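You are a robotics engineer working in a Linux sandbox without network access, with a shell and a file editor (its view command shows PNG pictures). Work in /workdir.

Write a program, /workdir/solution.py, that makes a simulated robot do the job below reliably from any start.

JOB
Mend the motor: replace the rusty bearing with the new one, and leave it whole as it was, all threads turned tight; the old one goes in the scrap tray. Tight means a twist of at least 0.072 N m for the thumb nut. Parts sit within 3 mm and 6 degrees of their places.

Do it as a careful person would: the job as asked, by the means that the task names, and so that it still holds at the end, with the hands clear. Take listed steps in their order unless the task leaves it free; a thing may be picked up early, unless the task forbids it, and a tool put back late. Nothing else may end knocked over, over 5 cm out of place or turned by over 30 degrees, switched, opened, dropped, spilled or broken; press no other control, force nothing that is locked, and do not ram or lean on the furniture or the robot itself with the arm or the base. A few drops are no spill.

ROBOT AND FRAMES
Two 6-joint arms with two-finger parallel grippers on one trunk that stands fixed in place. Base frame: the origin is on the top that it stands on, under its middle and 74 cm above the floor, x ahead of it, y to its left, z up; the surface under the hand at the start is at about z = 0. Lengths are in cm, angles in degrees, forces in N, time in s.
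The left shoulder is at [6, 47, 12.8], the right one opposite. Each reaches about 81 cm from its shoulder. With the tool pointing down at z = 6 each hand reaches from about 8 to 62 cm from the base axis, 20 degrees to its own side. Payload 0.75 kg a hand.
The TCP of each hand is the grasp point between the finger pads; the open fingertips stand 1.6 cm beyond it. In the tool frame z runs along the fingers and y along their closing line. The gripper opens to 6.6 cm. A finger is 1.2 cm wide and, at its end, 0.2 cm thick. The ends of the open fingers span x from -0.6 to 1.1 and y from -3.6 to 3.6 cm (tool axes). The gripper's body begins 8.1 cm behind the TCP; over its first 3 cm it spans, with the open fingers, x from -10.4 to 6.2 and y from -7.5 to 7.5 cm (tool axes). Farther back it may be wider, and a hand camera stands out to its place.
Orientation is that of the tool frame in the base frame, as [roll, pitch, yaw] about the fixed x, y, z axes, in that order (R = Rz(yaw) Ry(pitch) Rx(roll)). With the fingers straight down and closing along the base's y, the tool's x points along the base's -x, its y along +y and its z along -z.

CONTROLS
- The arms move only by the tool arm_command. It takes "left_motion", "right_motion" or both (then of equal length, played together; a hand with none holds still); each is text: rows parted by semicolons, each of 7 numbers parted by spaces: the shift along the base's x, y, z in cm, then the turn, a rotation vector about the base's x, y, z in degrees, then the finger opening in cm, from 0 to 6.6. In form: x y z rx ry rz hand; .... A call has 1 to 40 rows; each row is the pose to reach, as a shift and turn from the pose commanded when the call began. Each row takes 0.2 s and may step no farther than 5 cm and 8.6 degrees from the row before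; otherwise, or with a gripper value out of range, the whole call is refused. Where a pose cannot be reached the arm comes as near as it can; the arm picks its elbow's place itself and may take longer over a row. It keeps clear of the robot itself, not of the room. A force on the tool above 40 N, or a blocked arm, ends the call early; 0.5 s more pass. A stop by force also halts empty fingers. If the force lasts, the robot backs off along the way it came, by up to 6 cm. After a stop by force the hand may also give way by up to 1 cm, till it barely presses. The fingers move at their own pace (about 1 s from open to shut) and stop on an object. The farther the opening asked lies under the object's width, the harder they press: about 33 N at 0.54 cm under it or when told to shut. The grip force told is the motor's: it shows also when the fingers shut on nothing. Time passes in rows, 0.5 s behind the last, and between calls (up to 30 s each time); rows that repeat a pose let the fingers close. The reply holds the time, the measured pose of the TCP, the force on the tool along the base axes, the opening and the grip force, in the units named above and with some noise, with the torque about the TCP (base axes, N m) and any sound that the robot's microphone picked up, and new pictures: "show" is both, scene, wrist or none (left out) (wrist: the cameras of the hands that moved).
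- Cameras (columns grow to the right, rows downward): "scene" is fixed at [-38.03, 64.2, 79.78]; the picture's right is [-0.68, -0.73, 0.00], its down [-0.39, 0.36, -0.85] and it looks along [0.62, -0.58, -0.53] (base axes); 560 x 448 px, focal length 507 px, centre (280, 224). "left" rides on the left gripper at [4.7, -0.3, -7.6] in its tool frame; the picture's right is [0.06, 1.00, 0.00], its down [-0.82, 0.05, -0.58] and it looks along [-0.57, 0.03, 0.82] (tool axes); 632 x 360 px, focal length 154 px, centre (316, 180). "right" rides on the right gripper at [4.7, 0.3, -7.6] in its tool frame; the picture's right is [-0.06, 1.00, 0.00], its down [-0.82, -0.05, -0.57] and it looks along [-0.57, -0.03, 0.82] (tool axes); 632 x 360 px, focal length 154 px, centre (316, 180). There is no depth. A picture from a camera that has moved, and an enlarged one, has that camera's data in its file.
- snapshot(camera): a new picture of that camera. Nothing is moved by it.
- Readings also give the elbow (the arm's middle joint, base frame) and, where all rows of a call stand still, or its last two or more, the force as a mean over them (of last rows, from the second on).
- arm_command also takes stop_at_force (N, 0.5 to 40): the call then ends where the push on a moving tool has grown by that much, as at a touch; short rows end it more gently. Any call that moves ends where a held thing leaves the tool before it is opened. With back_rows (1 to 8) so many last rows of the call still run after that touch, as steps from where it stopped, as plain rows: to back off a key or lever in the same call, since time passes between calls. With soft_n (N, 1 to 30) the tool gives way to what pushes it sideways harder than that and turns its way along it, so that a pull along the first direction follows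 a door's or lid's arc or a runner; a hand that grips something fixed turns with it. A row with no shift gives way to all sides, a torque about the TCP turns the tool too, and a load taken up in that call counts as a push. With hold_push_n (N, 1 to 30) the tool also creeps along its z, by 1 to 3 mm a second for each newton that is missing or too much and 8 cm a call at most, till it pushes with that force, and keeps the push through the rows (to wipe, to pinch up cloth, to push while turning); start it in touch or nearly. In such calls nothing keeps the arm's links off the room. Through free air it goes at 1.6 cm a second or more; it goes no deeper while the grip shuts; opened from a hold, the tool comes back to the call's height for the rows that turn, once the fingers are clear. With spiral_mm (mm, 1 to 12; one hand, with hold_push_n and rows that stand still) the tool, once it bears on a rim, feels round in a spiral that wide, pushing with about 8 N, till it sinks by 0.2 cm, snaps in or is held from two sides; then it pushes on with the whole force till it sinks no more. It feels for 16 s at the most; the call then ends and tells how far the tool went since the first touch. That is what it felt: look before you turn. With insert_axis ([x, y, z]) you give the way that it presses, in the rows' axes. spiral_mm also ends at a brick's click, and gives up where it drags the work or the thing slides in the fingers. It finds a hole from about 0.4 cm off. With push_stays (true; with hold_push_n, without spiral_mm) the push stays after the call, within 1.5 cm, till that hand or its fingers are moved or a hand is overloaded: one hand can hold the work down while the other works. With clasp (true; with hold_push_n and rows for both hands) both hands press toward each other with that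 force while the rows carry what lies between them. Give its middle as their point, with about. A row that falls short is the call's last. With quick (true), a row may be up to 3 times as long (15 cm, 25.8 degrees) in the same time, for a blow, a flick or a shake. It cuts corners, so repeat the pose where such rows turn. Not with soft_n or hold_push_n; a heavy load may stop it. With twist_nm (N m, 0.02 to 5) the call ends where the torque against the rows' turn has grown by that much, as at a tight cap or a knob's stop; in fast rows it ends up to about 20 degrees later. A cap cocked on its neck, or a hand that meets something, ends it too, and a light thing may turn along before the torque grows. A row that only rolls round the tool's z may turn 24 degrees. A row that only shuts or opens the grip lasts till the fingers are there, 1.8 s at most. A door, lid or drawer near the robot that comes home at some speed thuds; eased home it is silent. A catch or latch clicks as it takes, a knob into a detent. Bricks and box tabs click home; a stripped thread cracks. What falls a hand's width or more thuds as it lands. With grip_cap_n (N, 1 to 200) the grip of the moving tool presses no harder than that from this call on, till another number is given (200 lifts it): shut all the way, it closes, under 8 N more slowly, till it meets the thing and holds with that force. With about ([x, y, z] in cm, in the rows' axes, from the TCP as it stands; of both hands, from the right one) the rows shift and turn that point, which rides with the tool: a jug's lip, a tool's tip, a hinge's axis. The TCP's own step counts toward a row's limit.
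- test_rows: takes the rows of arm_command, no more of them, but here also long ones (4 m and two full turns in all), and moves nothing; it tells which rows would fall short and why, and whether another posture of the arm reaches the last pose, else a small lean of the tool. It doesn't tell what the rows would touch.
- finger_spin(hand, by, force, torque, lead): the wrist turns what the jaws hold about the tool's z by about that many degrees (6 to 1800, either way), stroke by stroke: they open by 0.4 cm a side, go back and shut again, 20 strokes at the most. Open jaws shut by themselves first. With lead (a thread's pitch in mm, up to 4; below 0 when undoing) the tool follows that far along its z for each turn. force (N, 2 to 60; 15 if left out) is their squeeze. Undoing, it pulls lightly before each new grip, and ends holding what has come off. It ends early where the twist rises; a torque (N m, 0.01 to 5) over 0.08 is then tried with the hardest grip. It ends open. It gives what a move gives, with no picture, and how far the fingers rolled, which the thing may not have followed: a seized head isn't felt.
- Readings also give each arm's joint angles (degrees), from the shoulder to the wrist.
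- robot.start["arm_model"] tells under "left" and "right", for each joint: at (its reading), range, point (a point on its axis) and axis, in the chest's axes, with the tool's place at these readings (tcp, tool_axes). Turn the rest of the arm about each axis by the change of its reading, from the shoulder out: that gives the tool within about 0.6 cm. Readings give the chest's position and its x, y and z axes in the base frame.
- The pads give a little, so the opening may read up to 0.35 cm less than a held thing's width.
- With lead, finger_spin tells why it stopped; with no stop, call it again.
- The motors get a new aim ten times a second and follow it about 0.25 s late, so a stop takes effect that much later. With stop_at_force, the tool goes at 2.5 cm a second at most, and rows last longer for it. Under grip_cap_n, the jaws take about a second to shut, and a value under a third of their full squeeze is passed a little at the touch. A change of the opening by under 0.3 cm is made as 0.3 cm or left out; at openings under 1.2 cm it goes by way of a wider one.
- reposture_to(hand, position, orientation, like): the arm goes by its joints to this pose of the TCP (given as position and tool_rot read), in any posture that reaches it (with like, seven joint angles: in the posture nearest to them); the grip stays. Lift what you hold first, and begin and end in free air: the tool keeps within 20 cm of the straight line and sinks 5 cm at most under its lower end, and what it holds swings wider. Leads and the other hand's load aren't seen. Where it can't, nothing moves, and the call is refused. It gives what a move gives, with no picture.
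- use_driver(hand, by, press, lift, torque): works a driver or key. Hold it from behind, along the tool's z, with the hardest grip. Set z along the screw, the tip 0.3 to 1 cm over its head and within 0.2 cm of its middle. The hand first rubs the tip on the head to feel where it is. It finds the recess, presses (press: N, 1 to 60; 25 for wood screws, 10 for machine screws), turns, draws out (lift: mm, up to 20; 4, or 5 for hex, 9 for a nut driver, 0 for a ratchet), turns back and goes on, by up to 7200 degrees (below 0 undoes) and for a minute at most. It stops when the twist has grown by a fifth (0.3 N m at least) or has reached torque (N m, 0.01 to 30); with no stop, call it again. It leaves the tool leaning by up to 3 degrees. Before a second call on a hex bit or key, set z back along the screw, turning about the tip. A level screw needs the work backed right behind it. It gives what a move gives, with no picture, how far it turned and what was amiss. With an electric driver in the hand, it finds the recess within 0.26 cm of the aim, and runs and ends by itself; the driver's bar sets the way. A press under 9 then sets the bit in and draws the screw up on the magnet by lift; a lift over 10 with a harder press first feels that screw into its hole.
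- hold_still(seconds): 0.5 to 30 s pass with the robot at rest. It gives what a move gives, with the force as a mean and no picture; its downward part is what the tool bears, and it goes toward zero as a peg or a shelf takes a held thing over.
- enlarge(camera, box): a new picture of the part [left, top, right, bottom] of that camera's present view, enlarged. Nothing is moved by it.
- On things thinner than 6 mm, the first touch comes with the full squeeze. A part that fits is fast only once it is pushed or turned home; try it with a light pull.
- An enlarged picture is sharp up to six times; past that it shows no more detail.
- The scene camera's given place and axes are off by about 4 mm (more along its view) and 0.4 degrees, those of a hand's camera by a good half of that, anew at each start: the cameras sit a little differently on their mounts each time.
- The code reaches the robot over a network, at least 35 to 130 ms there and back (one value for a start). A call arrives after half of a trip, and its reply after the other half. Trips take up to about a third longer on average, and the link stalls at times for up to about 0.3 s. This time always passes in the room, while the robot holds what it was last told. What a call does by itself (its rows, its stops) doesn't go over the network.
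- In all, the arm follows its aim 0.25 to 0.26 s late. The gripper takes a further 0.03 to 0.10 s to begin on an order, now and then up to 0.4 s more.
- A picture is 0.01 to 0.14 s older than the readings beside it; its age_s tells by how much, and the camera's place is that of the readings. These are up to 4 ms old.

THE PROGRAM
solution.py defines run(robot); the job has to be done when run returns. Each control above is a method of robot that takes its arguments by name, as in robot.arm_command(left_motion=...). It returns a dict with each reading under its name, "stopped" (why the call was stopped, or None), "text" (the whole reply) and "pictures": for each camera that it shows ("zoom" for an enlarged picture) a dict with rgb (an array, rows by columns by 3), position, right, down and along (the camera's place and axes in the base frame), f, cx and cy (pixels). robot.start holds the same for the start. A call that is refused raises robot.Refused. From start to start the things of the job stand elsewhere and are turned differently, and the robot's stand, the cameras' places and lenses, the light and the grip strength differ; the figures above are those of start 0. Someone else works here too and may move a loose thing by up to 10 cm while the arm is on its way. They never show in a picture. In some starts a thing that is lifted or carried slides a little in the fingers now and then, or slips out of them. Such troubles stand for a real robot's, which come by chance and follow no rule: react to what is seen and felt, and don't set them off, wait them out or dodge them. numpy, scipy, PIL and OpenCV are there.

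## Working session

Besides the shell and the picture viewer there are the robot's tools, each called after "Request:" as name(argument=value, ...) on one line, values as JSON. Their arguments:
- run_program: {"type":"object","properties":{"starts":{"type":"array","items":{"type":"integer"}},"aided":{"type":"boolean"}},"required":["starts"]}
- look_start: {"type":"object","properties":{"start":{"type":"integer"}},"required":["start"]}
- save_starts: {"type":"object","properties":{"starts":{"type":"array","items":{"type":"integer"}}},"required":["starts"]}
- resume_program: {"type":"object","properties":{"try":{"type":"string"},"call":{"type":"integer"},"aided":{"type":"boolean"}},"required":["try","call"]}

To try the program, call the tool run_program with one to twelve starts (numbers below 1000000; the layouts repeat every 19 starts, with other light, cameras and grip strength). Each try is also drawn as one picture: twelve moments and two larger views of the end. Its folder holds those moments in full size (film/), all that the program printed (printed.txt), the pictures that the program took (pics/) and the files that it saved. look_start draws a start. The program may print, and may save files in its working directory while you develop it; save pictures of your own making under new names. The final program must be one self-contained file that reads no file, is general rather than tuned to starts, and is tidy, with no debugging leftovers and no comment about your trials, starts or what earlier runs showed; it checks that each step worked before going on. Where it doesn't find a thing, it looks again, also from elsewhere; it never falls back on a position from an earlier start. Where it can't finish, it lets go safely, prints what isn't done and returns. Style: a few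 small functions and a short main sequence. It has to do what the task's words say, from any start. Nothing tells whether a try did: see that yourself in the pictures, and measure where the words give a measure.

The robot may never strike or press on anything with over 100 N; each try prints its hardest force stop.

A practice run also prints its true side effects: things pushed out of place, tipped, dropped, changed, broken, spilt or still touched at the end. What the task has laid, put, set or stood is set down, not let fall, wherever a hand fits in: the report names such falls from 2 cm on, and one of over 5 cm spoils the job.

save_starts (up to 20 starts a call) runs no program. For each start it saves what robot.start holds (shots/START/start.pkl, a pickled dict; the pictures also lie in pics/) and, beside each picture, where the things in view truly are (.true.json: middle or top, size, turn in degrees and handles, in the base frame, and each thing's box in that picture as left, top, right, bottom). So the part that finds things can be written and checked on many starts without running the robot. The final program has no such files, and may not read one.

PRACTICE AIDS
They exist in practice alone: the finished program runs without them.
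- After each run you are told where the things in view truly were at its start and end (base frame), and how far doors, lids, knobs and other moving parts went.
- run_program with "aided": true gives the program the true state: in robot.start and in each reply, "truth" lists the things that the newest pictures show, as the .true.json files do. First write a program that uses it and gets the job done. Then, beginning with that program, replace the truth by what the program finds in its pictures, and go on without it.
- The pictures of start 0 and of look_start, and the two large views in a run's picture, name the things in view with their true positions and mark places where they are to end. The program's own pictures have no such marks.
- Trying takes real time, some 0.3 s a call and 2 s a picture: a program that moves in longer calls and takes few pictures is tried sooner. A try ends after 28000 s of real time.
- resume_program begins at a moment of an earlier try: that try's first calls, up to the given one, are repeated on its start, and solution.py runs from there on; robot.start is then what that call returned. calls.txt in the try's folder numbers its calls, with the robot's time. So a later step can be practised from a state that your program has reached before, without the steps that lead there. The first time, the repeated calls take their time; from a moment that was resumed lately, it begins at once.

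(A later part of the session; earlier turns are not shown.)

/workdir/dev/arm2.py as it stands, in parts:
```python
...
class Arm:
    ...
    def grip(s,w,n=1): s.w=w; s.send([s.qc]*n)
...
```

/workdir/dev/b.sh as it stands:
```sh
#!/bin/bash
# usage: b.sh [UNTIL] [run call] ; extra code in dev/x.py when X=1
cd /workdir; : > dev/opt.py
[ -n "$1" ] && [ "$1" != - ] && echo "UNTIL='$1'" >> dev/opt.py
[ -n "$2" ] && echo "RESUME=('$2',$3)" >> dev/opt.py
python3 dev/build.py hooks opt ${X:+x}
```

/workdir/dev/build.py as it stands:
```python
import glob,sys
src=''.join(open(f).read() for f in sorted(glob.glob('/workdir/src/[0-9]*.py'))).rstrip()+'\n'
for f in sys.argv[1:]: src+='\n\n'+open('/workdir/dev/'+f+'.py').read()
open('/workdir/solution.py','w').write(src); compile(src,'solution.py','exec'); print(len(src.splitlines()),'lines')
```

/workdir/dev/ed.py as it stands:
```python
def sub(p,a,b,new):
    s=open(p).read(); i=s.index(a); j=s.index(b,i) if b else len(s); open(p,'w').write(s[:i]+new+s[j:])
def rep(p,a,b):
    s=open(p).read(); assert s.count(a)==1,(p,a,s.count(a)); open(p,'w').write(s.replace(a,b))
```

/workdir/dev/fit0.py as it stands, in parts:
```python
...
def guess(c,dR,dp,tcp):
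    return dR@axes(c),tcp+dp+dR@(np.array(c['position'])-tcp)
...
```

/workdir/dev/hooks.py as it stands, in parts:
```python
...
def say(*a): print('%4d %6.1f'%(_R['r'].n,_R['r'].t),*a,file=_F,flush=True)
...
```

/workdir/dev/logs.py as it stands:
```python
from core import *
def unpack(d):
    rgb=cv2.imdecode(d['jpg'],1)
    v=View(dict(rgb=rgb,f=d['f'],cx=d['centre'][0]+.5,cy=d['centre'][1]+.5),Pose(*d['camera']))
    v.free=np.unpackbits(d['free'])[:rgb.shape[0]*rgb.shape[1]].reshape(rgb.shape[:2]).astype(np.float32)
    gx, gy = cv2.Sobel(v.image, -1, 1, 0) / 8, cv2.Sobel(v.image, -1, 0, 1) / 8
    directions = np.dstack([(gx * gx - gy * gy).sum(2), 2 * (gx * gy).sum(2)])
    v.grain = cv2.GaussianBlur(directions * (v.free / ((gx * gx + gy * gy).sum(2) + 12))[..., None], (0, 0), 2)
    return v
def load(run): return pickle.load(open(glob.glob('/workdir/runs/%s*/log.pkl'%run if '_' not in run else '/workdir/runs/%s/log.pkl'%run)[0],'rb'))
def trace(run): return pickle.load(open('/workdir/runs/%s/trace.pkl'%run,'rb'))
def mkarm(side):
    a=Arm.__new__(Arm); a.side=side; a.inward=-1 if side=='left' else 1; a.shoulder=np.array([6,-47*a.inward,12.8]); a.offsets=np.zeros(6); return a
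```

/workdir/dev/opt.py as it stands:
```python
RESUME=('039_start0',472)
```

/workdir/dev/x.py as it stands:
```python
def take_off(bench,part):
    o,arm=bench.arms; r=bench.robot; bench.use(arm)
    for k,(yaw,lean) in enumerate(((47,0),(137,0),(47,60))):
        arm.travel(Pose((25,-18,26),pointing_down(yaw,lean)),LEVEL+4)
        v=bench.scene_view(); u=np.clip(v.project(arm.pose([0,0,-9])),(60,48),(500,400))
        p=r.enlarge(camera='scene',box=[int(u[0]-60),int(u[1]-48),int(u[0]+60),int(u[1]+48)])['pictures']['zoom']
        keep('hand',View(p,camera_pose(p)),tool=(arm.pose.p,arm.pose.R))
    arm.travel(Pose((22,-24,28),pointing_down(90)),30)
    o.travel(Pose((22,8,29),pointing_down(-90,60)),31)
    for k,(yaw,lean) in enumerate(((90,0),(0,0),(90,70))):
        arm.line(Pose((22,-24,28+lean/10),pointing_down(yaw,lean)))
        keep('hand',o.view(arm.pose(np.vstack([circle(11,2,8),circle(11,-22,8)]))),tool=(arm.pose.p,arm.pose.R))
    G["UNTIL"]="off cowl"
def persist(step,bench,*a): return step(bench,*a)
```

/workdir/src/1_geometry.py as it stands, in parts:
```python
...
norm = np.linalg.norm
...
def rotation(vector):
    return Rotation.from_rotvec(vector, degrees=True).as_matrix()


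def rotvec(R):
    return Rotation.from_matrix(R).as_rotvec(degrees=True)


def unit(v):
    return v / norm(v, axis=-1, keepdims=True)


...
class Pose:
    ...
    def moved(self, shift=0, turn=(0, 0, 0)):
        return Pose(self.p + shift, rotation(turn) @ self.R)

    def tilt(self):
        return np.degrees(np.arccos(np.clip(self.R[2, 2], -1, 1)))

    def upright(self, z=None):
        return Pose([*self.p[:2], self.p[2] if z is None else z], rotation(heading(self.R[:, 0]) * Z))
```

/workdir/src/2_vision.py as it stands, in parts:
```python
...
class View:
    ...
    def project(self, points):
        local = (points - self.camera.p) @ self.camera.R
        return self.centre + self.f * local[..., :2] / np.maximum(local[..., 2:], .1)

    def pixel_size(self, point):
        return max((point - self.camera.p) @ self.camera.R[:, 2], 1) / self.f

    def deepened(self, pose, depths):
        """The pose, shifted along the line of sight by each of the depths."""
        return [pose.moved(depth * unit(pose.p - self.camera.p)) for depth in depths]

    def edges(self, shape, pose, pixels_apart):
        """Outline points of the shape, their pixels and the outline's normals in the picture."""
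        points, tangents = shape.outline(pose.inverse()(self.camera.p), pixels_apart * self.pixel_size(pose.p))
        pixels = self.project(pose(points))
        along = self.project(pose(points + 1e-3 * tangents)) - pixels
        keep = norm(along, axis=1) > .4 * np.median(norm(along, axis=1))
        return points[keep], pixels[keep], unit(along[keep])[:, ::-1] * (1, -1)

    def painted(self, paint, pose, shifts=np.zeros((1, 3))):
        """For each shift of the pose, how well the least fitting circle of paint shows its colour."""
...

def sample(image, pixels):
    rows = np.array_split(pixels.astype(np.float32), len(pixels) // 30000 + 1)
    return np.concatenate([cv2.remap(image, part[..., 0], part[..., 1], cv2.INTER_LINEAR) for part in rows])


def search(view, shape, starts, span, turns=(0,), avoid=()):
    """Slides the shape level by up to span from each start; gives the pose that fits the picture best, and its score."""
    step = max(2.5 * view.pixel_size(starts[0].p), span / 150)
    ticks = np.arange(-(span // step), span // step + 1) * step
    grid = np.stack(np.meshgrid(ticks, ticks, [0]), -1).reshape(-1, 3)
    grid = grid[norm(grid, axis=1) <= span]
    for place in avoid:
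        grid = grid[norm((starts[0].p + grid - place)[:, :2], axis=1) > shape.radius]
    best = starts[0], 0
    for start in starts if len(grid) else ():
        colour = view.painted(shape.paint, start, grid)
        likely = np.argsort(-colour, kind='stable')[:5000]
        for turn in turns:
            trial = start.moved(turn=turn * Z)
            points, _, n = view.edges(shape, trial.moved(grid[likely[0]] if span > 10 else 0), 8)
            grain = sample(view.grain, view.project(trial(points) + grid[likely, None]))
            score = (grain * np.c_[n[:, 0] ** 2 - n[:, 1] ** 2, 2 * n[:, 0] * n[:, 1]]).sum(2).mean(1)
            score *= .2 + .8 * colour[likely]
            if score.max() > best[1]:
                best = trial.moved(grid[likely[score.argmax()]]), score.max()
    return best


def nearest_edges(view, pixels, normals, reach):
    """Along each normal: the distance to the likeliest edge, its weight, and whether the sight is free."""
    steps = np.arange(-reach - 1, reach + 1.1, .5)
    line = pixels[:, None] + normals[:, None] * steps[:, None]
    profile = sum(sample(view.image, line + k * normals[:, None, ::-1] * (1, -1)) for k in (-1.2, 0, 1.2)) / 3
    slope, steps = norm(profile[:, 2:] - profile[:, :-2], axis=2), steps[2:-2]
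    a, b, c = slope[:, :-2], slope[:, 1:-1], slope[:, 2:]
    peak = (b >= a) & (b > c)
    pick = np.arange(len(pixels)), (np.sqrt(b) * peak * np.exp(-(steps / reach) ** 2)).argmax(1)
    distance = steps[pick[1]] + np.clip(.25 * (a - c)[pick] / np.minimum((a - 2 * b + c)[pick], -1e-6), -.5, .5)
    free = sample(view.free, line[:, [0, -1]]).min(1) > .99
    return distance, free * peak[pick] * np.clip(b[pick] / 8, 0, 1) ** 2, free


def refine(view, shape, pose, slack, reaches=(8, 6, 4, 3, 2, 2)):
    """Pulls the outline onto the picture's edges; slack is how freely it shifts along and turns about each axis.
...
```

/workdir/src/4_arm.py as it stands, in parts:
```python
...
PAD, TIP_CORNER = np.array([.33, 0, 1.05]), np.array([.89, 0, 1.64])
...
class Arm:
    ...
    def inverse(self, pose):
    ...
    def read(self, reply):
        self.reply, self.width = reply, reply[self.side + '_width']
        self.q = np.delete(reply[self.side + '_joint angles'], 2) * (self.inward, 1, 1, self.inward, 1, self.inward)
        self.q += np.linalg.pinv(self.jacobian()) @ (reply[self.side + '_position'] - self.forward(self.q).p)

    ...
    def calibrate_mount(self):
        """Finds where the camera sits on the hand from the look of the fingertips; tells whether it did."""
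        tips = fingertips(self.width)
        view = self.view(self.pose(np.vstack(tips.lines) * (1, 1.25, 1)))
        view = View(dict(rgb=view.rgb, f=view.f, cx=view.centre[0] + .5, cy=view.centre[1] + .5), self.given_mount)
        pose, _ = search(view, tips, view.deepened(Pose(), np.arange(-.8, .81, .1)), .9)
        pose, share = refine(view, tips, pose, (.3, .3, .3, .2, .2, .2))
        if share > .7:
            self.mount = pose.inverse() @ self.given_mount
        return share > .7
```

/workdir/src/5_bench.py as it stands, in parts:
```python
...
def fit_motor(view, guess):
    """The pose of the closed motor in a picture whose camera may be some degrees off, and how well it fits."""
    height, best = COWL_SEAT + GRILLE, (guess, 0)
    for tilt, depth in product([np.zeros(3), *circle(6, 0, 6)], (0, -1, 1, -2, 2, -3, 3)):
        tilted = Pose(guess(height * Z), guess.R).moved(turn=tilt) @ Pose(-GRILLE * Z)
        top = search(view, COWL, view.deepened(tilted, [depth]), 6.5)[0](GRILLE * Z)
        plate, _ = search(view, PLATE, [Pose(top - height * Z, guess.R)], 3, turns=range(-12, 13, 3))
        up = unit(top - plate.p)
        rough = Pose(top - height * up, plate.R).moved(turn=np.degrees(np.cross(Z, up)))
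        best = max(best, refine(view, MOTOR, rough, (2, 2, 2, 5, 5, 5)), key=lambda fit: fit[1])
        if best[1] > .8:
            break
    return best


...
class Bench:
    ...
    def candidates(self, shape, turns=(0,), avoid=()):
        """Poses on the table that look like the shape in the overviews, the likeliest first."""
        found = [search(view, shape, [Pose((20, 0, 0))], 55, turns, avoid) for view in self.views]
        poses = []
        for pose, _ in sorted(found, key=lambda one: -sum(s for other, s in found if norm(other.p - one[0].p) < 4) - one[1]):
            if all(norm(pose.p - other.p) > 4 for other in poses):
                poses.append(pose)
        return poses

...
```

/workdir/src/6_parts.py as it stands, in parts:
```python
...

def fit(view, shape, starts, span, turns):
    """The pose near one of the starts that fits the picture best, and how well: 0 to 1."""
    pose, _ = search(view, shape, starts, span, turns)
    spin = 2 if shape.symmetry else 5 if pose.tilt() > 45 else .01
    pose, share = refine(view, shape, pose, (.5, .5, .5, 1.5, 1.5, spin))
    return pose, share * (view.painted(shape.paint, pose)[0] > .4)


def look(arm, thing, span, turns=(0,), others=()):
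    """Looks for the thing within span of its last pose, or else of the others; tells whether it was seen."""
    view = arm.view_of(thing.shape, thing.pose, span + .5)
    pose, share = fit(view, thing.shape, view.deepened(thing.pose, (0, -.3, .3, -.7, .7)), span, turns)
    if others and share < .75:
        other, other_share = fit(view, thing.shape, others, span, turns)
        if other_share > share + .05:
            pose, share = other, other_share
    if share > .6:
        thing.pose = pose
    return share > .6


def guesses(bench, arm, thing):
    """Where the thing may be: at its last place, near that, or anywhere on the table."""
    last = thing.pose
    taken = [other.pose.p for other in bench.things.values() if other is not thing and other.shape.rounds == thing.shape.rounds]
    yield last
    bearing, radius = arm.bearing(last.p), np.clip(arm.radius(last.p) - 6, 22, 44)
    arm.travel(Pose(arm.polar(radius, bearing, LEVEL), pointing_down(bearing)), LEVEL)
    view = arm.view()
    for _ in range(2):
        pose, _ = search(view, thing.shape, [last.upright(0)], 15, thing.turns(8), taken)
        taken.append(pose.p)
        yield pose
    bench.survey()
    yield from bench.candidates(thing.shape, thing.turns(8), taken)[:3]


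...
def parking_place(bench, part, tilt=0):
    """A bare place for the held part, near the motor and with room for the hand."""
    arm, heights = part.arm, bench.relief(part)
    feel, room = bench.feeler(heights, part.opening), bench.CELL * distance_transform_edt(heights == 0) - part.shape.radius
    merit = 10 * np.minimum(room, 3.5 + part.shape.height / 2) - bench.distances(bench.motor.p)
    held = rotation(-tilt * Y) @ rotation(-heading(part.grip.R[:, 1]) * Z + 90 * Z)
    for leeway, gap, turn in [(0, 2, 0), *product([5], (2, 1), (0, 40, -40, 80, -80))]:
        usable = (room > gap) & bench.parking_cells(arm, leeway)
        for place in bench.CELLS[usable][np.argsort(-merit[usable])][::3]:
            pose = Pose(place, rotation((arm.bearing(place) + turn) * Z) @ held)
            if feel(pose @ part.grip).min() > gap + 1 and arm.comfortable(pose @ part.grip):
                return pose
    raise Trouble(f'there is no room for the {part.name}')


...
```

```bash
cd /workdir && python3 - <<'E'
exec(open('dev/ed.py').read())
p='src/2_vision.py'
sub(p,'def search(','def nearest_edges','''def search(view, shape, start, span, turns=(0,), avoid=()):
    """Slides the shape level by up to span; gives the pose that fits the picture best, and its score."""
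    step = max(2.5 * view.pixel_size(start.p), span / 150)
    ticks = np.arange(-(span // step), span // step + 1) * step
    grid = np.stack(np.meshgrid(ticks, ticks, [0]), -1).reshape(-1, 3)
    grid = grid[norm(grid, axis=1) <= span]
    for place in avoid:
        grid = grid[norm((start.p + grid - place)[:, :2], axis=1) > shape.radius]
    colour, best = view.painted(shape.paint, start, grid), (start, 0)
    likely = np.argsort(-colour, kind='stable')[:4000]
    for turn in turns:
        trial = start.moved(turn=turn * Z)
        points, _, n = view.edges(shape, trial.moved(grid[likely[0]] if span > 10 else 0), 8)
        grain = sample(view.grain, view.project(trial(points) + grid[likely, None]))
        score = (grain * np.c_[n[:, 0] ** 2 - n[:, 1] ** 2, 2 * n[:, 0] * n[:, 1]]).sum(2).mean(1)
        score *= .2 + .8 * colour[likely]
        best = max(best, (trial.moved(grid[likely[score.argmax()]]), score.max()), key=merit)
    return best


''')
rep(p,'def sample(','def merit(found):\n    return found[1]\n\n\ndef sample(')
rep(p,'''    def deepened(self, pose, depths):
        """The pose, shifted along the line of sight by each of the depths."""
        return [pose.moved(depth * unit(pose.p - self.camera.p)) for depth in depths]
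''','''    def deeper(self, pose, depth):
        """The pose, shifted along the line of sight."""
        return pose.moved(depth * unit(pose.p - self.camera.p))
''')
rep('src/4_arm.py',"search(view, tips, view.deepened(Pose(), np.arange(-.8, .81, .1)), .9)","max((search(view, tips, view.deeper(Pose(), depth), .9) for depth in np.arange(-.8, .81, .1)), key=merit)")
p='src/5_bench.py'
rep(p,"view.deepened(tilted, [depth])","view.deeper(tilted, depth)")
rep(p,"[Pose(top - height * Z, guess.R)]","Pose(top - height * Z, guess.R)")
rep(p,"[Pose((20, 0, 0))]","Pose((20, 0, 0))")
rep(p,"key=lambda fit: fit[1])","key=merit)")
p='src/6_parts.py'
rep(p,"[last.upright(0)]","last.upright(0)")
rep(p,"view.deepened(thing.pose, (0, -.3, .3, -.7, .7))","[view.deeper(thing.pose, depth) for depth in (0, -.3, .3, -.7, .7)]")
sub(p,'def fit(','def look(','''def fit(view, shape, starts, span, turns):
    """The pose near one of the starts that fits the picture best, and how well: 0 to 1."""
    best = starts[0], 0
    for pose, _ in sorted((search(view, shape, start, span, turns) for start in starts), key=merit)[:-16:-1]:
        spin = 2 if shape.symmetry else 5 if pose.tilt() > 45 else .01
        pose, share = refine(view, shape, pose, (.5, .5, .5, 1.5, 1.5, spin), reaches=(12, 8, 6, 4, 3, 2, 2))
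        if share > best[1] + .03 and view.painted(shape.paint, pose)[0] > .4:
            best = pose, share
        if best[1] > .78:
            break
    return best


''')
rep(p,"    merit = 10 *","    worth = 10 *"); rep(p,"np.argsort(-merit[usable])","np.argsort(-worth[usable])")
E
cat > /tmp/a.py <<'E'
import sys; sys.path.insert(0,'/workdir/dev')
from logs import *
rng=np.random.default_rng(0); res={}
for run in ('039_start6','039_start0','039_start7'):
  for e in load(run):
    if e.get('span')!=.4 or not e['ok'] or e['share']<.66: continue
    v=unpack(e['view']); P=Pose(*e['pose']); T=Pose(*e['tool']); sh=globals()[e['shape'][0]]; out=[]; t=time.time()
    for k in range(4):
        S=(T@Pose(PAD,rotation(rng.normal(0,3)*Y))@Pose(-PAD)@T.inverse()@P).moved(np.r_[rng.normal(0,.1,2),rng.uniform(0,.6)]); grip=S.inverse()@T
        turns=3*np.arange(-2,3) if sh.symmetry else (0,)
        p,s=fit(v,sh,[v.deeper(S,d) for d in (0,-.3,.3,-.7,.7)],.4,turns)
        if s<.75:
            slid=[(T@Pose(PAD,rotation(sw*Y))@Pose(-PAD)@grip.inverse()).moved(-sl*Z) for sw in (0,-2,2,-4,4,-7,7,-11,11,-16,16) for sl in np.arange(-.3,1.5,.2)]
            p2,s2=fit(v,sh,slid,.4,turns)
            if s2>s+.05: p,s=p2,s2
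        out.append('%.2f/%.0f/%.2f'%(norm(p.p-P.p),norm(rotvec(p.R@P.R.T)),s))
    print(run,e['n'],e['name'],'%.2f'%e['share'],*out,'%.1fs'%((time.time()-t)/4))
E
python3 /tmp/a.py
```

```text
039_start6 107 fan cowl 0.86 0.00/0/0.86 0.01/0/0.85 0.01/0/0.85 0.03/0/0.86 0.0s
039_start6 132 collar 0.97 0.00/0/0.98 0.04/2/0.80 0.05/2/0.75 0.00/0/0.98 0.3s
039_start6 136 collar 0.95 0.00/0/0.95 0.00/0/0.95 0.00/0/0.95 0.00/0/0.95 0.3s
039_start6 155 fan wheel 0.82 0.00/0/0.82 0.00/0/0.82 0.00/0/0.82 0.00/0/0.82 0.2s
039_start6 161 fan wheel 0.85 0.00/0/0.84 0.00/0/0.84 0.00/0/0.84 0.00/0/0.84 0.2s
039_start6 264 first thumb nut 0.69 0.10/2/0.73 0.12/2/0.74 0.11/2/0.75 0.10/2/0.75 1.0s
039_start6 362 second thumb nut 0.80 0.01/0/0.81 0.00/0/0.80 0.01/0/0.81 0.07/3/0.81 0.0s
039_start6 366 second thumb nut 0.75 0.07/2/0.85 0.08/3/0.83 0.08/3/0.84 0.08/3/0.84 0.6s
039_start6 470 third thumb nut 0.72 0.01/0/0.71 0.01/0/0.72 0.01/0/0.74 0.00/0/0.72 1.0s
039_start6 474 third thumb nut 0.75 0.00/0/0.75 0.01/0/0.74 0.01/0/0.74 0.00/0/0.75 0.5s
039_start6 512 end shield 0.78 0.00/0/0.78 0.00/0/0.78 0.00/0/0.78 0.00/0/0.78 1.3s
039_start6 516 end shield 0.82 0.01/0/0.82 0.00/0/0.81 0.00/0/0.81 0.00/0/0.81 0.1s
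039_start6 549 rusty bearing 0.81 0.00/0/0.80 0.00/0/0.80 0.00/0/0.80 0.00/0/0.81 0.3s
039_start0 98 fan cowl 0.89 0.00/0/0.88 0.00/0/0.87 0.00/0/0.88 0.00/0/0.88 0.0s
039_start0 102 fan cowl 0.90 0.00/0/0.90 0.00/0/0.90 0.02/0/0.90 0.02/0/0.91 0.0s
039_start0 127 collar 0.78 0.01/0/0.79 0.01/1/0.76 0.00/0/0.78 0.01/0/0.77 0.1s
039_start0 131 collar 0.76 0.02/2/0.98 0.02/2/0.98 0.02/2/0.98 0.02/2/0.98 0.3s
039_start0 150 fan wheel 0.88 0.00/0/0.88 0.00/0/0.88 0.00/0/0.88 0.00/0/0.88 0.8s
039_start0 154 fan wheel 0.90 0.00/0/0.89 0.00/0/0.90 0.00/0/0.90 0.00/0/0.89 0.2s
039_start0 238 first thumb nut 0.75 0.14/5/0.80 0.00/0/0.75 0.00/0/0.75 0.03/0/0.72 0.4s
039_start0 243 first thumb nut 0.78 0.01/0/0.78 0.08/3/0.83 0.00/0/0.78 0.00/0/0.78 0.1s
039_start0 331 second thumb nut 0.75 0.00/0/0.76 0.02/0/0.76 0.03/0/0.76 0.01/0/0.77 0.1s
039_start0 336 second thumb nut 0.78 0.12/4/0.80 0.03/0/0.71 0.01/0/0.77 0.01/0/0.77 0.3s
039_start0 423 third thumb nut 0.74 0.01/0/0.76 0.01/0/0.76 0.09/3/0.81 0.01/0/0.76 0.1s
039_start0 428 third thumb nut 0.74 0.02/1/0.80 0.02/1/0.76 0.00/0/0.73 0.00/0/0.76 0.3s
039_start0 449 end shield 0.82 0.00/0/0.82 0.01/0/0.81 0.00/0/0.81 0.00/0/0.82 0.1s
039_start0 454 end shield 0.78 0.01/0/0.80 0.01/0/0.77 0.00/0/0.80 0.01/0/0.81 0.7s
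039_start0 493 rusty bearing 0.82 0.00/0/0.83 0.00/0/0.83 0.00/0/0.83 0.00/0/0.83 0.1s
039_start0 540 rusty bearing 0.88 0.00/0/0.88 0.00/0/0.88 0.00/0/0.88 0.00/0/0.88 0.1s
039_start0 577 rusty bearing 0.84 0.00/0/0.84 0.00/0/0.83 0.00/0/0.84 0.00/0/0.84 0.1s
039_start7 100 fan cowl 0.87 0.01/0/0.87 0.02/0/0.87 0.02/0/0.86 0.06/1/0.86 0.0s
039_start7 104 fan cowl 0.90 0.00/0/0.89 0.01/0/0.91 0.04/0/0.83 0.03/0/0.84 0.0s
039_start7 132 collar 0.94 0.03/2/0.81 0.00/0/0.94 0.03/2/0.81 0.03/2/0.80 0.1s
039_start7 136 collar 0.98 0.00/0/0.97 0.03/2/0.77 0.03/2/0.77 0.00/0/0.97 0.1s
039_start7 158 fan wheel 0.90 0.00/0/0.90 0.01/0/0.90 0.01/0/0.90 0.00/0/0.91 0.2s
039_start7 163 fan wheel 0.89 0.00/0/0.90 0.00/0/0.90 0.00/0/0.90 0.00/0/0.90 0.2s
039_start7 258 first thumb nut 0.78 0.02/0/0.77 0.00/0/0.78 0.02/0/0.75 0.00/0/0.78 0.2s
039_start7 262 first thumb nut 0.74 0.02/0/0.74 0.07/3/0.79 0.07/3/0.78 0.07/3/0.78 0.4s
039_start7 347 second thumb nut 0.76 0.00/0/0.76 0.07/3/0.82 0.00/0/0.75 0.08/4/0.78 0.1s
039_start7 352 second thumb nut 0.76 0.01/0/0.75 0.00/0/0.75 0.00/0/0.76 0.02/0/0.73 0.5s
039_start7 446 third thumb nut 0.78 0.02/1/0.79 0.00/0/0.79 0.01/0/0.79 0.00/0/0.80 0.1s
039_start7 450 third thumb nut 0.74 0.02/1/0.72 0.01/0/0.75 0.07/2/0.82 0.07/2/0.82 0.3s
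039_start7 473 end shield 0.82 0.04/1/0.80 0.01/0/0.80 0.01/0/0.77 0.05/1/0.78 0.2s
039_start7 479 end shield 0.77 0.01/1/0.79 0.01/0/0.79 0.02/1/0.76 0.01/0/0.76 0.2s
039_start7 516 rusty bearing 0.80 0.00/0/0.80 0.00/0/0.80 0.00/0/0.80 0.00/0/0.80 0.1s
039_start7 565 rusty bearing 0.87 0.00/0/0.88 0.00/0/0.88 0.00/0/0.87 0.01/0/0.88 0.1s
039_start7 607 rusty bearing 0.84 0.00/0/0.84 0.01/1/0.84 0.01/1/0.84 0.00/0/0.84 0.1s
039_start7 614 rusty bearing 0.83 0.00/1/0.85 0.00/1/0.85 0.00/0/0.84 0.00/0/0.85 0.1s
039_start7 621 rusty bearing 0.81 0.01/1/0.83 0.00/0/0.82 0.00/0/0.83 0.00/0/0.83 0.3s
```

```bash
cd /workdir && dev/b.sh -
```

```text
1334 lines
```

Request:
run_program(starts=[0,6,7,11,13,15], aided=true)

```text
start 0: the program crashed; ended at 568 s after 416 calls; force stops 0; side effects: mo nut is still touched; picture: runs/040_start0/film.png
truly, at the start (base frame, cm): new bearing middle [9.5, -6.6, 0.8], turned -85.0 degrees; fan wheel middle [25.0, -1.0, 14.8], turned -90.0 degrees; fan cowl middle [25.0, -1.0, 14.3], turned -90.0 degrees; scrap tray top [22.8, -25.6, 0.4], turned 146.0 degrees; scrap tray middle [22.8, -25.6, 1.4], turned 146.0 degrees; leaflet middle [49.1, -6.4, 13.3], turned -87.0 degrees
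truly, at the end (base frame, cm): new bearing middle [9.5, -6.6, 0.8], turned -85.0 degrees; end shield middle [25.7, -1.0, 12.1], turned -90.0 degrees; fan wheel middle [10.6, 22.1, 1.1], turned -102.0 degrees; thumb nut middle [9.1, -14.9, 0.9], turned -79.0 degrees; thumb nut middle [1.1, 18.5, 0.9], turned -127.0 degrees; thumb nut middle [22.3, -5.7, 14.7], turned -102.0 degrees; fan collar middle [12.4, 11.6, 0.6], turned -99.0 degrees; fan cowl middle [27.7, 22.8, 5.1], turned -70.0 degrees; scrap tray top [22.8, -25.6, 0.4], turned 146.0 degrees; scrap tray middle [22.8, -25.6, 1.4], turned 146.0 degrees; leaflet middle [49.1, -6.4, 13.3], turned -87.0 degrees
[]
Traceback (most recent call last):
  File "solution.py", line 1326, in run
    say('=====',k,name); persist(bench,G[step.__name__],*names); _P(open('ck%d.pkl'%robot.n,'wb')).dump((bench,k+1,robot.n))
                         ~~~~~~~^^^^^^^^^^^^^^^^^^^^^^^^^^^^^^^
  File "solution.py", line 1209, in persist
    return step(bench, *[bench.things[name] for name in names])
  File "solution.py", line 1167, in undo
    take_off(bench, nut)
    ~~~~~~~~^^^^^^^^^^^^
  File "solution.py", line 1040, in take_off
    take(bench, part)
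    ~~~~^^^^^^^^^^^^^
  File "solution.py", line 939, in take
    see_in_hand(part)
    ~~~~~~~~~~~^^^^^^
  File "solution.py", line 905, in see_in_hand
    if arm.width < part.width - .5 or not any(look(arm, part, span, part.turns(3, 6), slid) for span in (.4, 1)):
                                          ~~~^^^^^^^^^^^^^^^^^^^^^^^^^^^^^^^^^^^^^^^^^^^^^^^^^^^^^^^^^^^^^^^^^^^
  File "solution.py", line 905, in <genexpr>
    if arm.width < part.width - .5 or not any(look(arm, part, span, part.turns(3, 6), slid) for span in (.4, 1)):
                                              ~~~~^^^^^^^^^^^^^^^^^^^^^^^^^^^^^^^^^^^^^^^^^
  File "solution.py", line 1275, in new
    r=old(*a,**k); after(r,*a,**k); return r
                   ~~~~~^^^^^^^^^^
  File "solution.py", line 1289, in _look
    say(('look' if r else 'MISS')+'*'*alt,thing.name,arm.side[0],span,pose.p,'tilt',np.round(np.degrees(pose.R[:2,2]),1),'yaw %.1f'%heading(pose.R[:,0]),'%.2f/%.2f'%(share,view.painted(thing.shape.paint,pose)[0]),'rel',rel,'w%.2f'%arm.width,_truth(thing.name,pose.p))
                                  ~~~^~~~
TypeError: can't multiply sequence by non-int of type 'numpy.bool'

start 6: the program crashed; ended at 204 s after 175 calls; force stops 0; side effects: none; picture: runs/040_start6/film.png
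truly, at the start (base frame, cm): new bearing middle [44.2, -11.0, 0.8], turned -172.0 degrees; fan wheel middle [35.0, -1.0, 14.8], turned -90.0 degrees; fan cowl middle [35.0, -1.0, 14.3], turned -90.0 degrees; scrap tray top [33.0, -25.4, 0.4], turned 60.0 degrees; scrap tray middle [33.0, -25.4, 1.4], turned 60.0 degrees; leaflet middle [61.5, 0.2, 13.3], turned -89.0 degrees
truly, at the end (base frame, cm): new bearing middle [44.2, -11.0, 0.8], turned -172.0 degrees; end shield middle [35.7, -1.0, 12.1], turned -90.0 degrees; fan wheel middle [18.3, 18.4, 1.1], turned -99.0 degrees; thumb nut middle [40.4, -1.0, 12.5], turned -90.0 degrees; thumb nut middle [32.3, 3.7, 12.5], turned -90.0 degrees; thumb nut middle [32.3, -5.7, 12.5], turned -90.0 degrees; fan collar middle [20.7, 8.0, 0.6], turned -101.0 degrees; fan cowl middle [35.1, 23.0, 5.1], turned -71.0 degrees; rusty bearing middle [35.0, -1.0, 12.2], turned -90.0 degrees; scrap tray top [33.0, -25.4, 0.4], turned 60.0 degrees; leaflet middle [61.5, 0.2, 13.3], turned -89.0 degrees; scrap tray middle [33.0, -25.4, 1.4], turned 60.0 degrees
[]
Traceback (most recent call last):
  File "solution.py", line 1326, in run
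    say('=====',k,name); persist(bench,G[step.__name__],*names); _P(open('ck%d.pkl'%robot.n,'wb')).dump((bench,k+1,robot.n))
                         ~~~~~~~^^^^^^^^^^^^^^^^^^^^^^^^^^^^^^^
  File "solution.py", line 1209, in persist
    return step(bench, *[bench.things[name] for name in names])
  File "solution.py", line 1160, in undo
    if on_stud(bench, nut):
       ~~~~~~~^^^^^^^^^^^^
  File "solution.py", line 1136, in on_stud
    find(bench, nut)
    ~~~~^^^^^^^^^^^^
  File "solution.py", line 876, in find
    if not look(arm, part, 2, part.turns(4), part.mislaid()):
           ~~~~^^^^^^^^^^^^^^^^^^^^^^^^^^^^^^^^^^^^^^^^^^^^^
  File "solution.py", line 1275, in new
    r=old(*a,**k); after(r,*a,**k); return r
                   ~~~~~^^^^^^^^^^
  File "solution.py", line 1289, in _look
    say(('look' if r else 'MISS')+'*'*alt,thing.name,arm.side[0],span,pose.p,'tilt',np.round(np.degrees(pose.R[:2,2]),1),'yaw %.1f'%heading(pose.R[:,0]),'%.2f/%.2f'%(share,view.painted(thing.shape.paint,pose)[0]),'rel',rel,'w%.2f'%arm.width,_truth(thing.name,pose.p))
                                  ~~~^~~~
TypeError: can't multiply sequence by non-int of type 'numpy.bool'

start 7: the program crashed; ended at 317 s after 255 calls; force stops 0; side effects: mo nut is still touched; picture: runs/040_start7/film.png
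truly, at the start (base frame, cm): new bearing middle [22.4, 17.4, 0.8], turned -71.0 degrees; fan wheel middle [20.0, 4.0, 14.8], turned -90.0 degrees; thumb nut middle [25.4, 4.0, 12.5], turned -90.0 degrees; thumb nut middle [17.3, 8.7, 12.5], turned -90.0 degrees; fan cowl middle [20.0, 4.0, 14.3], turned -90.0 degrees; scrap tray top [25.9, -15.0, 0.4], turned 114.0 degrees; scrap tray middle [25.9, -15.0, 1.4], turned 114.0 degrees; leaflet middle [46.6, 7.2, 13.3], turned -90.0 degrees
truly, at the end (base frame, cm): new bearing middle [22.4, 17.4, 0.8], turned -71.0 degrees; end shield middle [20.7, 4.0, 12.1], turned -90.0 degrees; fan wheel middle [34.0, 37.1, 1.1], turned -37.0 degrees; thumb nut middle [25.4, 4.1, 14.7], turned -100.0 degrees; thumb nut middle [17.3, 8.7, 12.5], turned -90.0 degrees; thumb nut middle [17.3, -0.7, 12.5], turned -90.0 degrees; fan collar middle [19.5, 23.2, 0.6], turned -77.0 degrees; fan cowl middle [-0.8, 18.7, 5.1], turned -120.0 degrees; scrap tray top [25.9, -15.0, 0.4], turned 114.0 degrees; leaflet middle [46.6, 7.2, 13.3], turned -90.0 degrees; scrap tray middle [25.9, -15.0, 1.4], turned 114.0 degrees
[]
Traceback (most recent call last):
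  File "solution.py", line 1326, in run
    say('=====',k,name); persist(bench,G[step.__name__],*names); _P(open('ck%d.pkl'%robot.n,'wb')).dump((bench,k+1,robot.n))
                         ~~~~~~~^^^^^^^^^^^^^^^^^^^^^^^^^^^^^^^
  File "solution.py", line 1209, in persist
    return step(bench, *[bench.things[name] for name in names])
  File "solution.py", line 1167, in undo
    take_off(bench, nut)
    ~~~~~~~~^^^^^^^^^^^^
  File "solution.py", line 1040, in take_off
    take(bench, part)
    ~~~~^^^^^^^^^^^^^
  File "solution.py", line 939, in take
    see_in_hand(part)
    ~~~~~~~~~~~^^^^^^
  File "solution.py", line 905, in see_in_hand
    if arm.width < part.width - .5 or not any(look(arm, part, span, part.turns(3, 6), slid) for span in (.4, 1)):
                                          ~~~^^^^^^^^^^^^^^^^^^^^^^^^^^^^^^^^^^^^^^^^^^^^^^^^^^^^^^^^^^^^^^^^^^^
  File "solution.py", line 905, in <genexpr>
    if arm.width < part.width - .5 or not any(look(arm, part, span, part.turns(3, 6), slid) for span in (.4, 1)):
                                              ~~~~^^^^^^^^^^^^^^^^^^^^^^^^^^^^^^^^^^^^^^^^^
  File "solution.py", line 1275, in new
    r=old(*a,**k); after(r,*a,**k); return r
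                   ~~~~~^^^^^^^^^^
  File "solution.py", line 1289, in _look
    say(('look' if r else 'MISS')+'*'*alt,thing.name,arm.side[0],span,pose.p,'tilt',np.round(np.degrees(pose.R[:2,2]),1),'yaw %.1f'%heading(pose.R[:,0]),'%.2f/%.2f'%(share,view.painted(thing.shape.paint,pose)[0]),'rel',rel,'w%.2f'%arm.width,_truth(thing.name,pose.p))
                                  ~~~^~~~
TypeError: can't multiply sequence by non-int of type 'numpy.bool'

start 11: the program crashed; ended at 652 s after 492 calls; force stops 0; side effects: mo nut is still touched; picture: runs/040_start11/film.png
truly, at the start (base frame, cm): new bearing middle [23.8, -13.4, 0.8], turned -116.0 degrees; fan wheel middle [25.0, 4.0, 14.8], turned -90.0 degrees; thumb nut middle [22.3, 8.7, 12.5], turned -90.0 degrees; thumb nut middle [22.3, -0.7, 12.5], turned -90.0 degrees; fan cowl middle [25.0, 4.0, 14.3], turned -90.0 degrees; scrap tray top [-0.2, -16.7, 0.4], turned 13.0 degrees; leaflet middle [48.5, 3.0, 13.3], turned -84.0 degrees; scrap tray middle [-0.2, -16.7, 1.4], turned 13.0 degrees
truly, at the end (base frame, cm): new bearing middle [23.8, -13.4, 0.8], turned -116.0 degrees; end shield middle [25.7, 4.0, 12.1], turned -90.0 degrees; fan wheel middle [16.3, 22.3, 1.1], turned -92.0 degrees; thumb nut middle [8.2, 14.8, 0.9], turned 74.0 degrees; thumb nut middle [6.1, 21.0, 0.9], turned -120.0 degrees; thumb nut middle [30.8, -17.2, 5.3], turned -113.0 degrees; fan collar middle [26.6, 21.3, 0.6], turned -74.0 degrees; fan cowl middle [39.1, 38.2, 5.1], turned -38.0 degrees; scrap tray top [-0.2, -16.7, 0.4], turned 13.0 degrees; leaflet middle [48.5, 3.0, 13.3], turned -84.0 degrees; scrap tray middle [-0.2, -16.7, 1.4], turned 13.0 degrees
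['247 stopped in row 2 (left hand): the held thing left ', '264 the hand met something']
Traceback (most recent call last):
  File "solution.py", line 1326, in run
    say('=====',k,name); persist(bench,G[step.__name__],*names); _P(open('ck%d.pkl'%robot.n,'wb')).dump((bench,k+1,robot.n))
                         ~~~~~~~^^^^^^^^^^^^^^^^^^^^^^^^^^^^^^^
  File "solution.py", line 1209, in persist
    return step(bench, *[bench.things[name] for name in names])
  File "solution.py", line 1167, in undo
    take_off(bench, nut)
    ~~~~~~~~^^^^^^^^^^^^
  File "solution.py", line 1041, in take_off
    set_down(part, parking_place(bench, part))
    ~~~~~~~~^^^^^^^^^^^^^^^^^^^^^^^^^^^^^^^^^^
  File "solution.py", line 964, in set_down
    see_in_hand(part)
    ~~~~~~~~~~~^^^^^^
  File "solution.py", line 905, in see_in_hand
    if arm.width < part.width - .5 or not any(look(arm, part, span, part.turns(3, 6), slid) for span in (.4, 1)):
                                          ~~~^^^^^^^^^^^^^^^^^^^^^^^^^^^^^^^^^^^^^^^^^^^^^^^^^^^^^^^^^^^^^^^^^^^
  File "solution.py", line 905, in <genexpr>
    if arm.width < part.width - .5 or not any(look(arm, part, span, part.turns(3, 6), slid) for span in (.4, 1)):
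                                              ~~~~^^^^^^^^^^^^^^^^^^^^^^^^^^^^^^^^^^^^^^^^^
  File "solution.py", line 1275, in new
    r=old(*a,**k); after(r,*a,**k); return r
                   ~~~~~^^^^^^^^^^
  File "solution.py", line 1289, in _look
    say(('look' if r else 'MISS')+'*'*alt,thing.name,arm.side[0],span,pose.p,'tilt',np.round(np.degrees(pose.R[:2,2]),1),'yaw %.1f'%heading(pose.R[:,0]),'%.2f/%.2f'%(share,view.painted(thing.shape.paint,pose)[0]),'rel',rel,'w%.2f'%arm.width,_truth(thing.name,pose.p))
                                  ~~~^~~~
TypeError: can't multiply sequence by non-int of type 'numpy.bool'

start 13: the program crashed; ended at 160 s after 129 calls; force stops 0; side effects: mo collar is still touched; picture: runs/040_start13/film.png
truly, at the start (base frame, cm): new bearing middle [17.5, -2.3, 0.8], turned 57.0 degrees; fan wheel middle [35.0, 4.0, 14.8], turned -90.0 degrees; fan cowl middle [35.0, 4.0, 14.3], turned -90.0 degrees; scrap tray top [39.5, -14.5, 0.4], turned 36.0 degrees; scrap tray middle [39.5, -14.5, 1.4], turned 36.0 degrees; leaflet middle [62.2, 6.3, 13.3], turned -88.0 degrees
truly, at the end (base frame, cm): new bearing middle [17.5, -2.3, 0.8], turned 57.0 degrees; end shield middle [35.7, 4.0, 12.1], turned -90.0 degrees; fan wheel middle [35.0, 4.0, 14.8], turned -90.0 degrees; thumb nut middle [40.4, 4.0, 12.5], turned -90.0 degrees; thumb nut middle [32.3, 8.7, 12.5], turned -90.0 degrees; thumb nut middle [32.3, -0.7, 12.5], turned -90.0 degrees; fan collar middle [19.6, 13.0, 4.7], turned -103.0 degrees; fan cowl middle [34.7, 27.8, 5.1], turned -67.0 degrees; scrap tray top [39.5, -14.5, 0.4], turned 36.0 degrees; scrap tray middle [39.5, -14.5, 1.4], turned 36.0 degrees; leaflet middle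 [62.2, 6.3, 13.3], turned -88.0 degrees
[]
Traceback (most recent call last):
  File "solution.py", line 1326, in run
    say('=====',k,name); persist(bench,G[step.__name__],*names); _P(open('ck%d.pkl'%robot.n,'wb')).dump((bench,k+1,robot.n))
                         ~~~~~~~^^^^^^^^^^^^^^^^^^^^^^^^^^^^^^^
  File "solution.py", line 1209, in persist
    return step(bench, *[bench.things[name] for name in names])
  File "solution.py", line 1041, in take_off
    set_down(part, parking_place(bench, part))
    ~~~~~~~~^^^^^^^^^^^^^^^^^^^^^^^^^^^^^^^^^^
  File "solution.py", line 964, in set_down
    see_in_hand(part)
    ~~~~~~~~~~~^^^^^^
  File "solution.py", line 905, in see_in_hand
    if arm.width < part.width - .5 or not any(look(arm, part, span, part.turns(3, 6), slid) for span in (.4, 1)):
                                          ~~~^^^^^^^^^^^^^^^^^^^^^^^^^^^^^^^^^^^^^^^^^^^^^^^^^^^^^^^^^^^^^^^^^^^
  File "solution.py", line 905, in <genexpr>
    if arm.width < part.width - .5 or not any(look(arm, part, span, part.turns(3, 6), slid) for span in (.4, 1)):
                                              ~~~~^^^^^^^^^^^^^^^^^^^^^^^^^^^^^^^^^^^^^^^^^
  File "solution.py", line 1275, in new
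    r=old(*a,**k); after(r,*a,**k); return r
                   ~~~~~^^^^^^^^^^
  File "solution.py", line 1289, in _look
    say(('look' if r else 'MISS')+'*'*alt,thing.name,arm.side[0],span,pose.p,'tilt',np.round(np.degrees(pose.R[:2,2]),1),'yaw %.1f'%heading(pose.R[:,0]),'%.2f/%.2f'%(share,view.painted(thing.shape.paint,pose)[0]),'rel',rel,'w%.2f'%arm.width,_truth(thing.name,pose.p))
                                  ~~~^~~~
TypeError: can't multiply sequence by non-int of type 'numpy.bool'

start 15: the program crashed; ended at 323 s after 248 calls; force stops 0; side effects: mo nut is still touched; picture: runs/040_start15/film.png
truly, at the start (base frame, cm): new bearing middle [42.6, -17.3, 0.8], turned -76.0 degrees; fan wheel middle [35.0, -6.0, 14.8], turned -90.0 degrees; thumb nut middle [32.3, -1.3, 12.5], turned -90.0 degrees; fan cowl middle [35.0, -6.0, 14.3], turned -90.0 degrees; scrap tray top [13.5, -9.1, 0.4], turned -15.0 degrees; scrap tray middle [13.5, -9.1, 1.4], turned -15.0 degrees; leaflet middle [59.4, -4.8, 13.3], turned -97.0 degrees
truly, at the end (base frame, cm): new bearing middle [42.6, -17.3, 0.8], turned -76.0 degrees; end shield middle [35.7, -6.0, 12.1], turned -90.0 degrees; fan wheel middle [52.8, -42.2, 1.1], turned -139.0 degrees; thumb nut middle [40.4, -5.9, 15.2], turned -107.0 degrees; thumb nut middle [32.3, -1.3, 12.5], turned -90.0 degrees; thumb nut middle [32.3, -10.7, 12.5], turned -90.0 degrees; fan cowl middle [31.0, -28.9, 5.1], turned -110.0 degrees; scrap tray top [13.5, -9.1, 0.4], turned -15.0 degrees; leaflet middle [59.4, -4.8, 13.3], turned -97.0 degrees; scrap tray middle [13.5, -9.1, 1.4], turned -15.0 degrees
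[]
Traceback (most recent call last):
  File "solution.py", line 1326, in run
    say('=====',k,name); persist(bench,G[step.__name__],*names); _P(open('ck%d.pkl'%robot.n,'wb')).dump((bench,k+1,robot.n))
                         ~~~~~~~^^^^^^^^^^^^^^^^^^^^^^^^^^^^^^^
  File "solution.py", line 1209, in persist
    return step(bench, *[bench.things[name] for name in names])
  File "solution.py", line 1167, in undo
    take_off(bench, nut)
    ~~~~~~~~^^^^^^^^^^^^
  File "solution.py", line 1040, in take_off
    take(bench, part)
    ~~~~^^^^^^^^^^^^^
  File "solution.py", line 939, in take
    see_in_hand(part)
    ~~~~~~~~~~~^^^^^^
  File "solution.py", line 905, in see_in_hand
    if arm.width < part.width - .5 or not any(look(arm, part, span, part.turns(3, 6), slid) for span in (.4, 1)):
                                          ~~~^^^^^^^^^^^^^^^^^^^^^^^^^^^^^^^^^^^^^^^^^^^^^^^^^^^^^^^^^^^^^^^^^^^
  File "solution.py", line 905, in <genexpr>
    if arm.width < part.width - .5 or not any(look(arm, part, span, part.turns(3, 6), slid) for span in (.4, 1)):
                                              ~~~~^^^^^^^^^^^^^^^^^^^^^^^^^^^^^^^^^^^^^^^^^
  File "solution.py", line 1275, in new
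    r=old(*a,**k); after(r,*a,**k); return r
                   ~~~~~^^^^^^^^^^
  File "solution.py", line 1289, in _look
    say(('look' if r else 'MISS')+'*'*alt,thing.name,arm.side[0],span,pose.p,'tilt',np.round(np.degrees(pose.R[:2,2]),1),'yaw %.1f'%heading(pose.R[:,0]),'%.2f/%.2f'%(share,view.painted(thing.shape.paint,pose)[0]),'rel',rel,'w%.2f'%arm.width,_truth(thing.name,pose.p))
                                  ~~~^~~~
TypeError: can't multiply sequence by non-int of type 'numpy.bool'
```

```bash
cd /workdir && python3 - <<'E'
exec(open('dev/ed.py').read())
p='dev/hooks.py'
rep(p,"'*'*alt","'*'*int(alt)")
rep(p,"        r=old(*a,**k); after(r,*a,**k); return r","        r=old(*a,**k)\n        try: after(r,*a,**k)\n        except Exception as e: say('HOOK',name,repr(e))\n        return r")
E
awk '$1>=232 && $1<=335' runs/040_start11/log.txt | cut -c1-185; grep -h "roll" runs/040_start15/log.txt | head -12;  grep -E "=====|park" runs/040_start15/log.txt
```

```text
 236  303.5 look first thumb nut l 2 [30.33  4.24 12.23] tilt [-0.6  1.6] yaw 0.0 0.87/1.00 rel [ 0.01 -0.03  4.53] w3.01 true [30.4, 4.0] foot 12.1 tilt 0 yaw -103.0
 238  304.9 look first thumb nut l 0.5 [30.39  4.24 12.21] tilt [-0.8  1.6] yaw 0.0 0.82/1.00 rel [ 0.09 -0.    3.08] w3.01 true [30.4, 4.0] foot 12.1 tilt 0 yaw -103.0
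 244  310.0 look first thumb nut l 0.4 [30.42  4.28 14.57] tilt [ 1.  -0.3] yaw 0.4 0.80/1.00 rel [ 0.01 -0.01  2.38] w1.52 true [30.5, 4.0] foot 14.5 tilt 0 yaw -102.0
 244  310.0   park first thumb nut [ 8. 15.  0.]
 245  312.2 STOP arm_command stopped in row 2 (left hand): the held thing left the tool; the commanded pose is now the measured one
 247  314.1 TROUBLE stopped in row 2 (left hand): the held thing left the tool; the commanded pose is now the measured one
 251  316.6 look first thumb nut l 2 [30.32  4.3  12.27] tilt [-1.   1.4] yaw 0.0 0.86/1.00 rel [ 0.22 -0.05  4.5 ] w3.01 true [30.4, 4.0] foot 12.1 tilt 0 yaw -99.0
 253  317.8 look first thumb nut l 0.5 [30.35  4.24 12.23] tilt [-1.   1.8] yaw 0.0 0.84/1.00 rel [-0.11 -0.01  2.69] w3.01 true [30.4, 4.0] foot 12.1 tilt 0 yaw -99.0
 258  324.6 STOP arm_command stopped in row 6 (left hand): the held thing left the tool; the commanded pose is now the measured one
 260  326.5   roll -160 57 [31.75  5.4  13.95] F [-1.7  4.   1.1] w0.00 Tz -0.03
 264  331.2 TROUBLE the hand met something
 271  343.6 look first thumb nut l 2 [30.33  4.28 12.26] tilt [-0.9  1.3] yaw 0.0 0.88/1.00 rel [ 0.08 -0.04  4.99] w3.01 true [30.4, 4.0] foot 12.1 tilt 0 yaw 178.0
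 273  344.8 look first thumb nut l 0.5 [30.35  4.23 12.22] tilt [-0.9  1.6] yaw 0.0 0.80/1.00 rel [0.03 0.01 2.95] w3.01 true [30.4, 4.0] foot 12.1 tilt 0 yaw 178.0
 278  353.1   roll -160 -159 [30.32  4.23 14.17] F [ 0.8 -1.6  6.8] w1.52 Tz -0.04
 283  363.1   roll -160 -160 [30.28  4.2  14.21] F [ 1.5 -2.7  2.1] w1.55 Tz -0.01
 289  368.4 look first thumb nut l 2 [30.32  4.26 12.26] tilt [-0.8  1.6] yaw 0.0 0.86/1.00 rel [-0.02  0.06  5.55] w3.04 true [30.4, 4.0] foot 12.1 tilt 0 yaw 96.0
 291  369.6 look first thumb nut l 0.5 [30.35  4.23 12.2 ] tilt [-0.8  1.6] yaw 0.0 0.83/1.00 rel [0.11 0.   3.11] w3.04 true [30.4, 4.0] foot 12.1 tilt 0 yaw 96.0
 303  379.2 look first thumb nut l 0.4 [30.31  4.47 13.73] tilt [ 0.8 -0.7] yaw -0.3 0.81/1.00 rel [ 0.06 -0.    2.5 ] w1.52 true [30.4, 4.2] foot 13.7 tilt 0 yaw 99.0
 303  379.2   park first thumb nut [ 8. 15.  0.]
 308  386.2 look first thumb nut l 0.4 [ 7.84 14.93  4.37] tilt [-0.1  1. ] yaw -26.6 0.79/1.00 rel [0.05 0.   2.49] w1.52 true [7.9, 14.8] foot 4.3 tilt 1 yaw 73.0
 312  391.7   push_down [ 8.02 14.87  2.53] F [0.1 0.5 7.5] w1.52
 315  393.5 look first thumb nut l 0.6 [ 8.08 14.96  0.06] tilt [ 0.4 -0.4] yaw -26.4 0.76/1.00 rel [ 0.06 -0.01  2.51] w3.01 true [8.2, 14.8] foot 0.0 tilt 0 yaw 74.0
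 316  394.7 ===== 6 undo the second thumb nut
 321  400.2 look second thumb nut l 2 [22.25  8.99 11.76] tilt [-0.6  0.8] yaw 0.0 0.82/1.00 rel [ 0.27 -0.1   5.67] w3.01 true [22.3, 8.7] foot 11.6 tilt 0 yaw -90.0
 323  401.5 look second thumb nut l 0.5 [22.27  8.94 11.71] tilt [-1.1  1.7] yaw 0.0 0.83/1.00 rel [-0.17  0.08  2.74] w3.01 true [22.3, 8.7] foot 11.6 tilt 0 yaw -90.0
 328  409.6   roll -160 -159 [22.19  8.87 14.24] F [ 0.1 -2.1  8.1] w1.49 Tz -0.06
 333  419.1   roll -160 -159 [22.21  8.88 14.31] F [-0.7  0.   3.7] w1.55 Tz -0.01
 180  220.7   roll -160 -159 [40.46 -6.59 14.22] F [-3.9 -3.9  5.8] w1.53 Tz -0.07
 187  232.6   roll -160 -159 [40.51 -6.55 13.78] F [7.9 9.3 9.1] w1.53 Tz 0.0
 194  244.2   roll -160 -159 [40.46 -6.59 14.01] F [-11.2 -13.5  -3.2] w1.53 Tz -0.03
 199  253.9   roll -160 -159 [40.46 -6.59 14.05] F [4.9 5.  9.6] w1.53 Tz -0.02
 205  264.5   roll -160 -159 [40.52 -6.57 14.15] F [1.3 2.8 7.1] w1.53 Tz 0.01
 210  274.4   roll -160 -160 [40.56 -6.53 14.23] F [1.  1.5 5.1] w1.50 Tz -0.04
 215  284.3   roll -160 -159 [40.53 -6.57 14.26] F [4.6 5.4 7.4] w1.53 Tz -0.04
 222  295.5   roll -160 -159 [40.55 -6.56 13.95] F [8.5 9.5 9.9] w1.53 Tz 0.01
 235  311.7   roll -160 -159 [40.47 -6.57 13.83] F [-0.2 -1.1  0.7] w1.50 Tz 0.0
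   4    3.8 ===== 0 find the motor
  85  108.0 ===== 1 take off the fan cowl
  99  125.2   park fan cowl [ 31.  -29.5   0. ]
 111  139.7 ===== 2 take off the collar
 124  151.7   park collar [ 45. -35.   0.]
 138  168.5 ===== 3 take off the fan wheel
 149  181.4   park fan wheel [ 52.5 -43.    0. ]
 163  199.4 ===== 4 find the thumb nuts
 169  207.6 ===== 5 undo the first thumb nut
```

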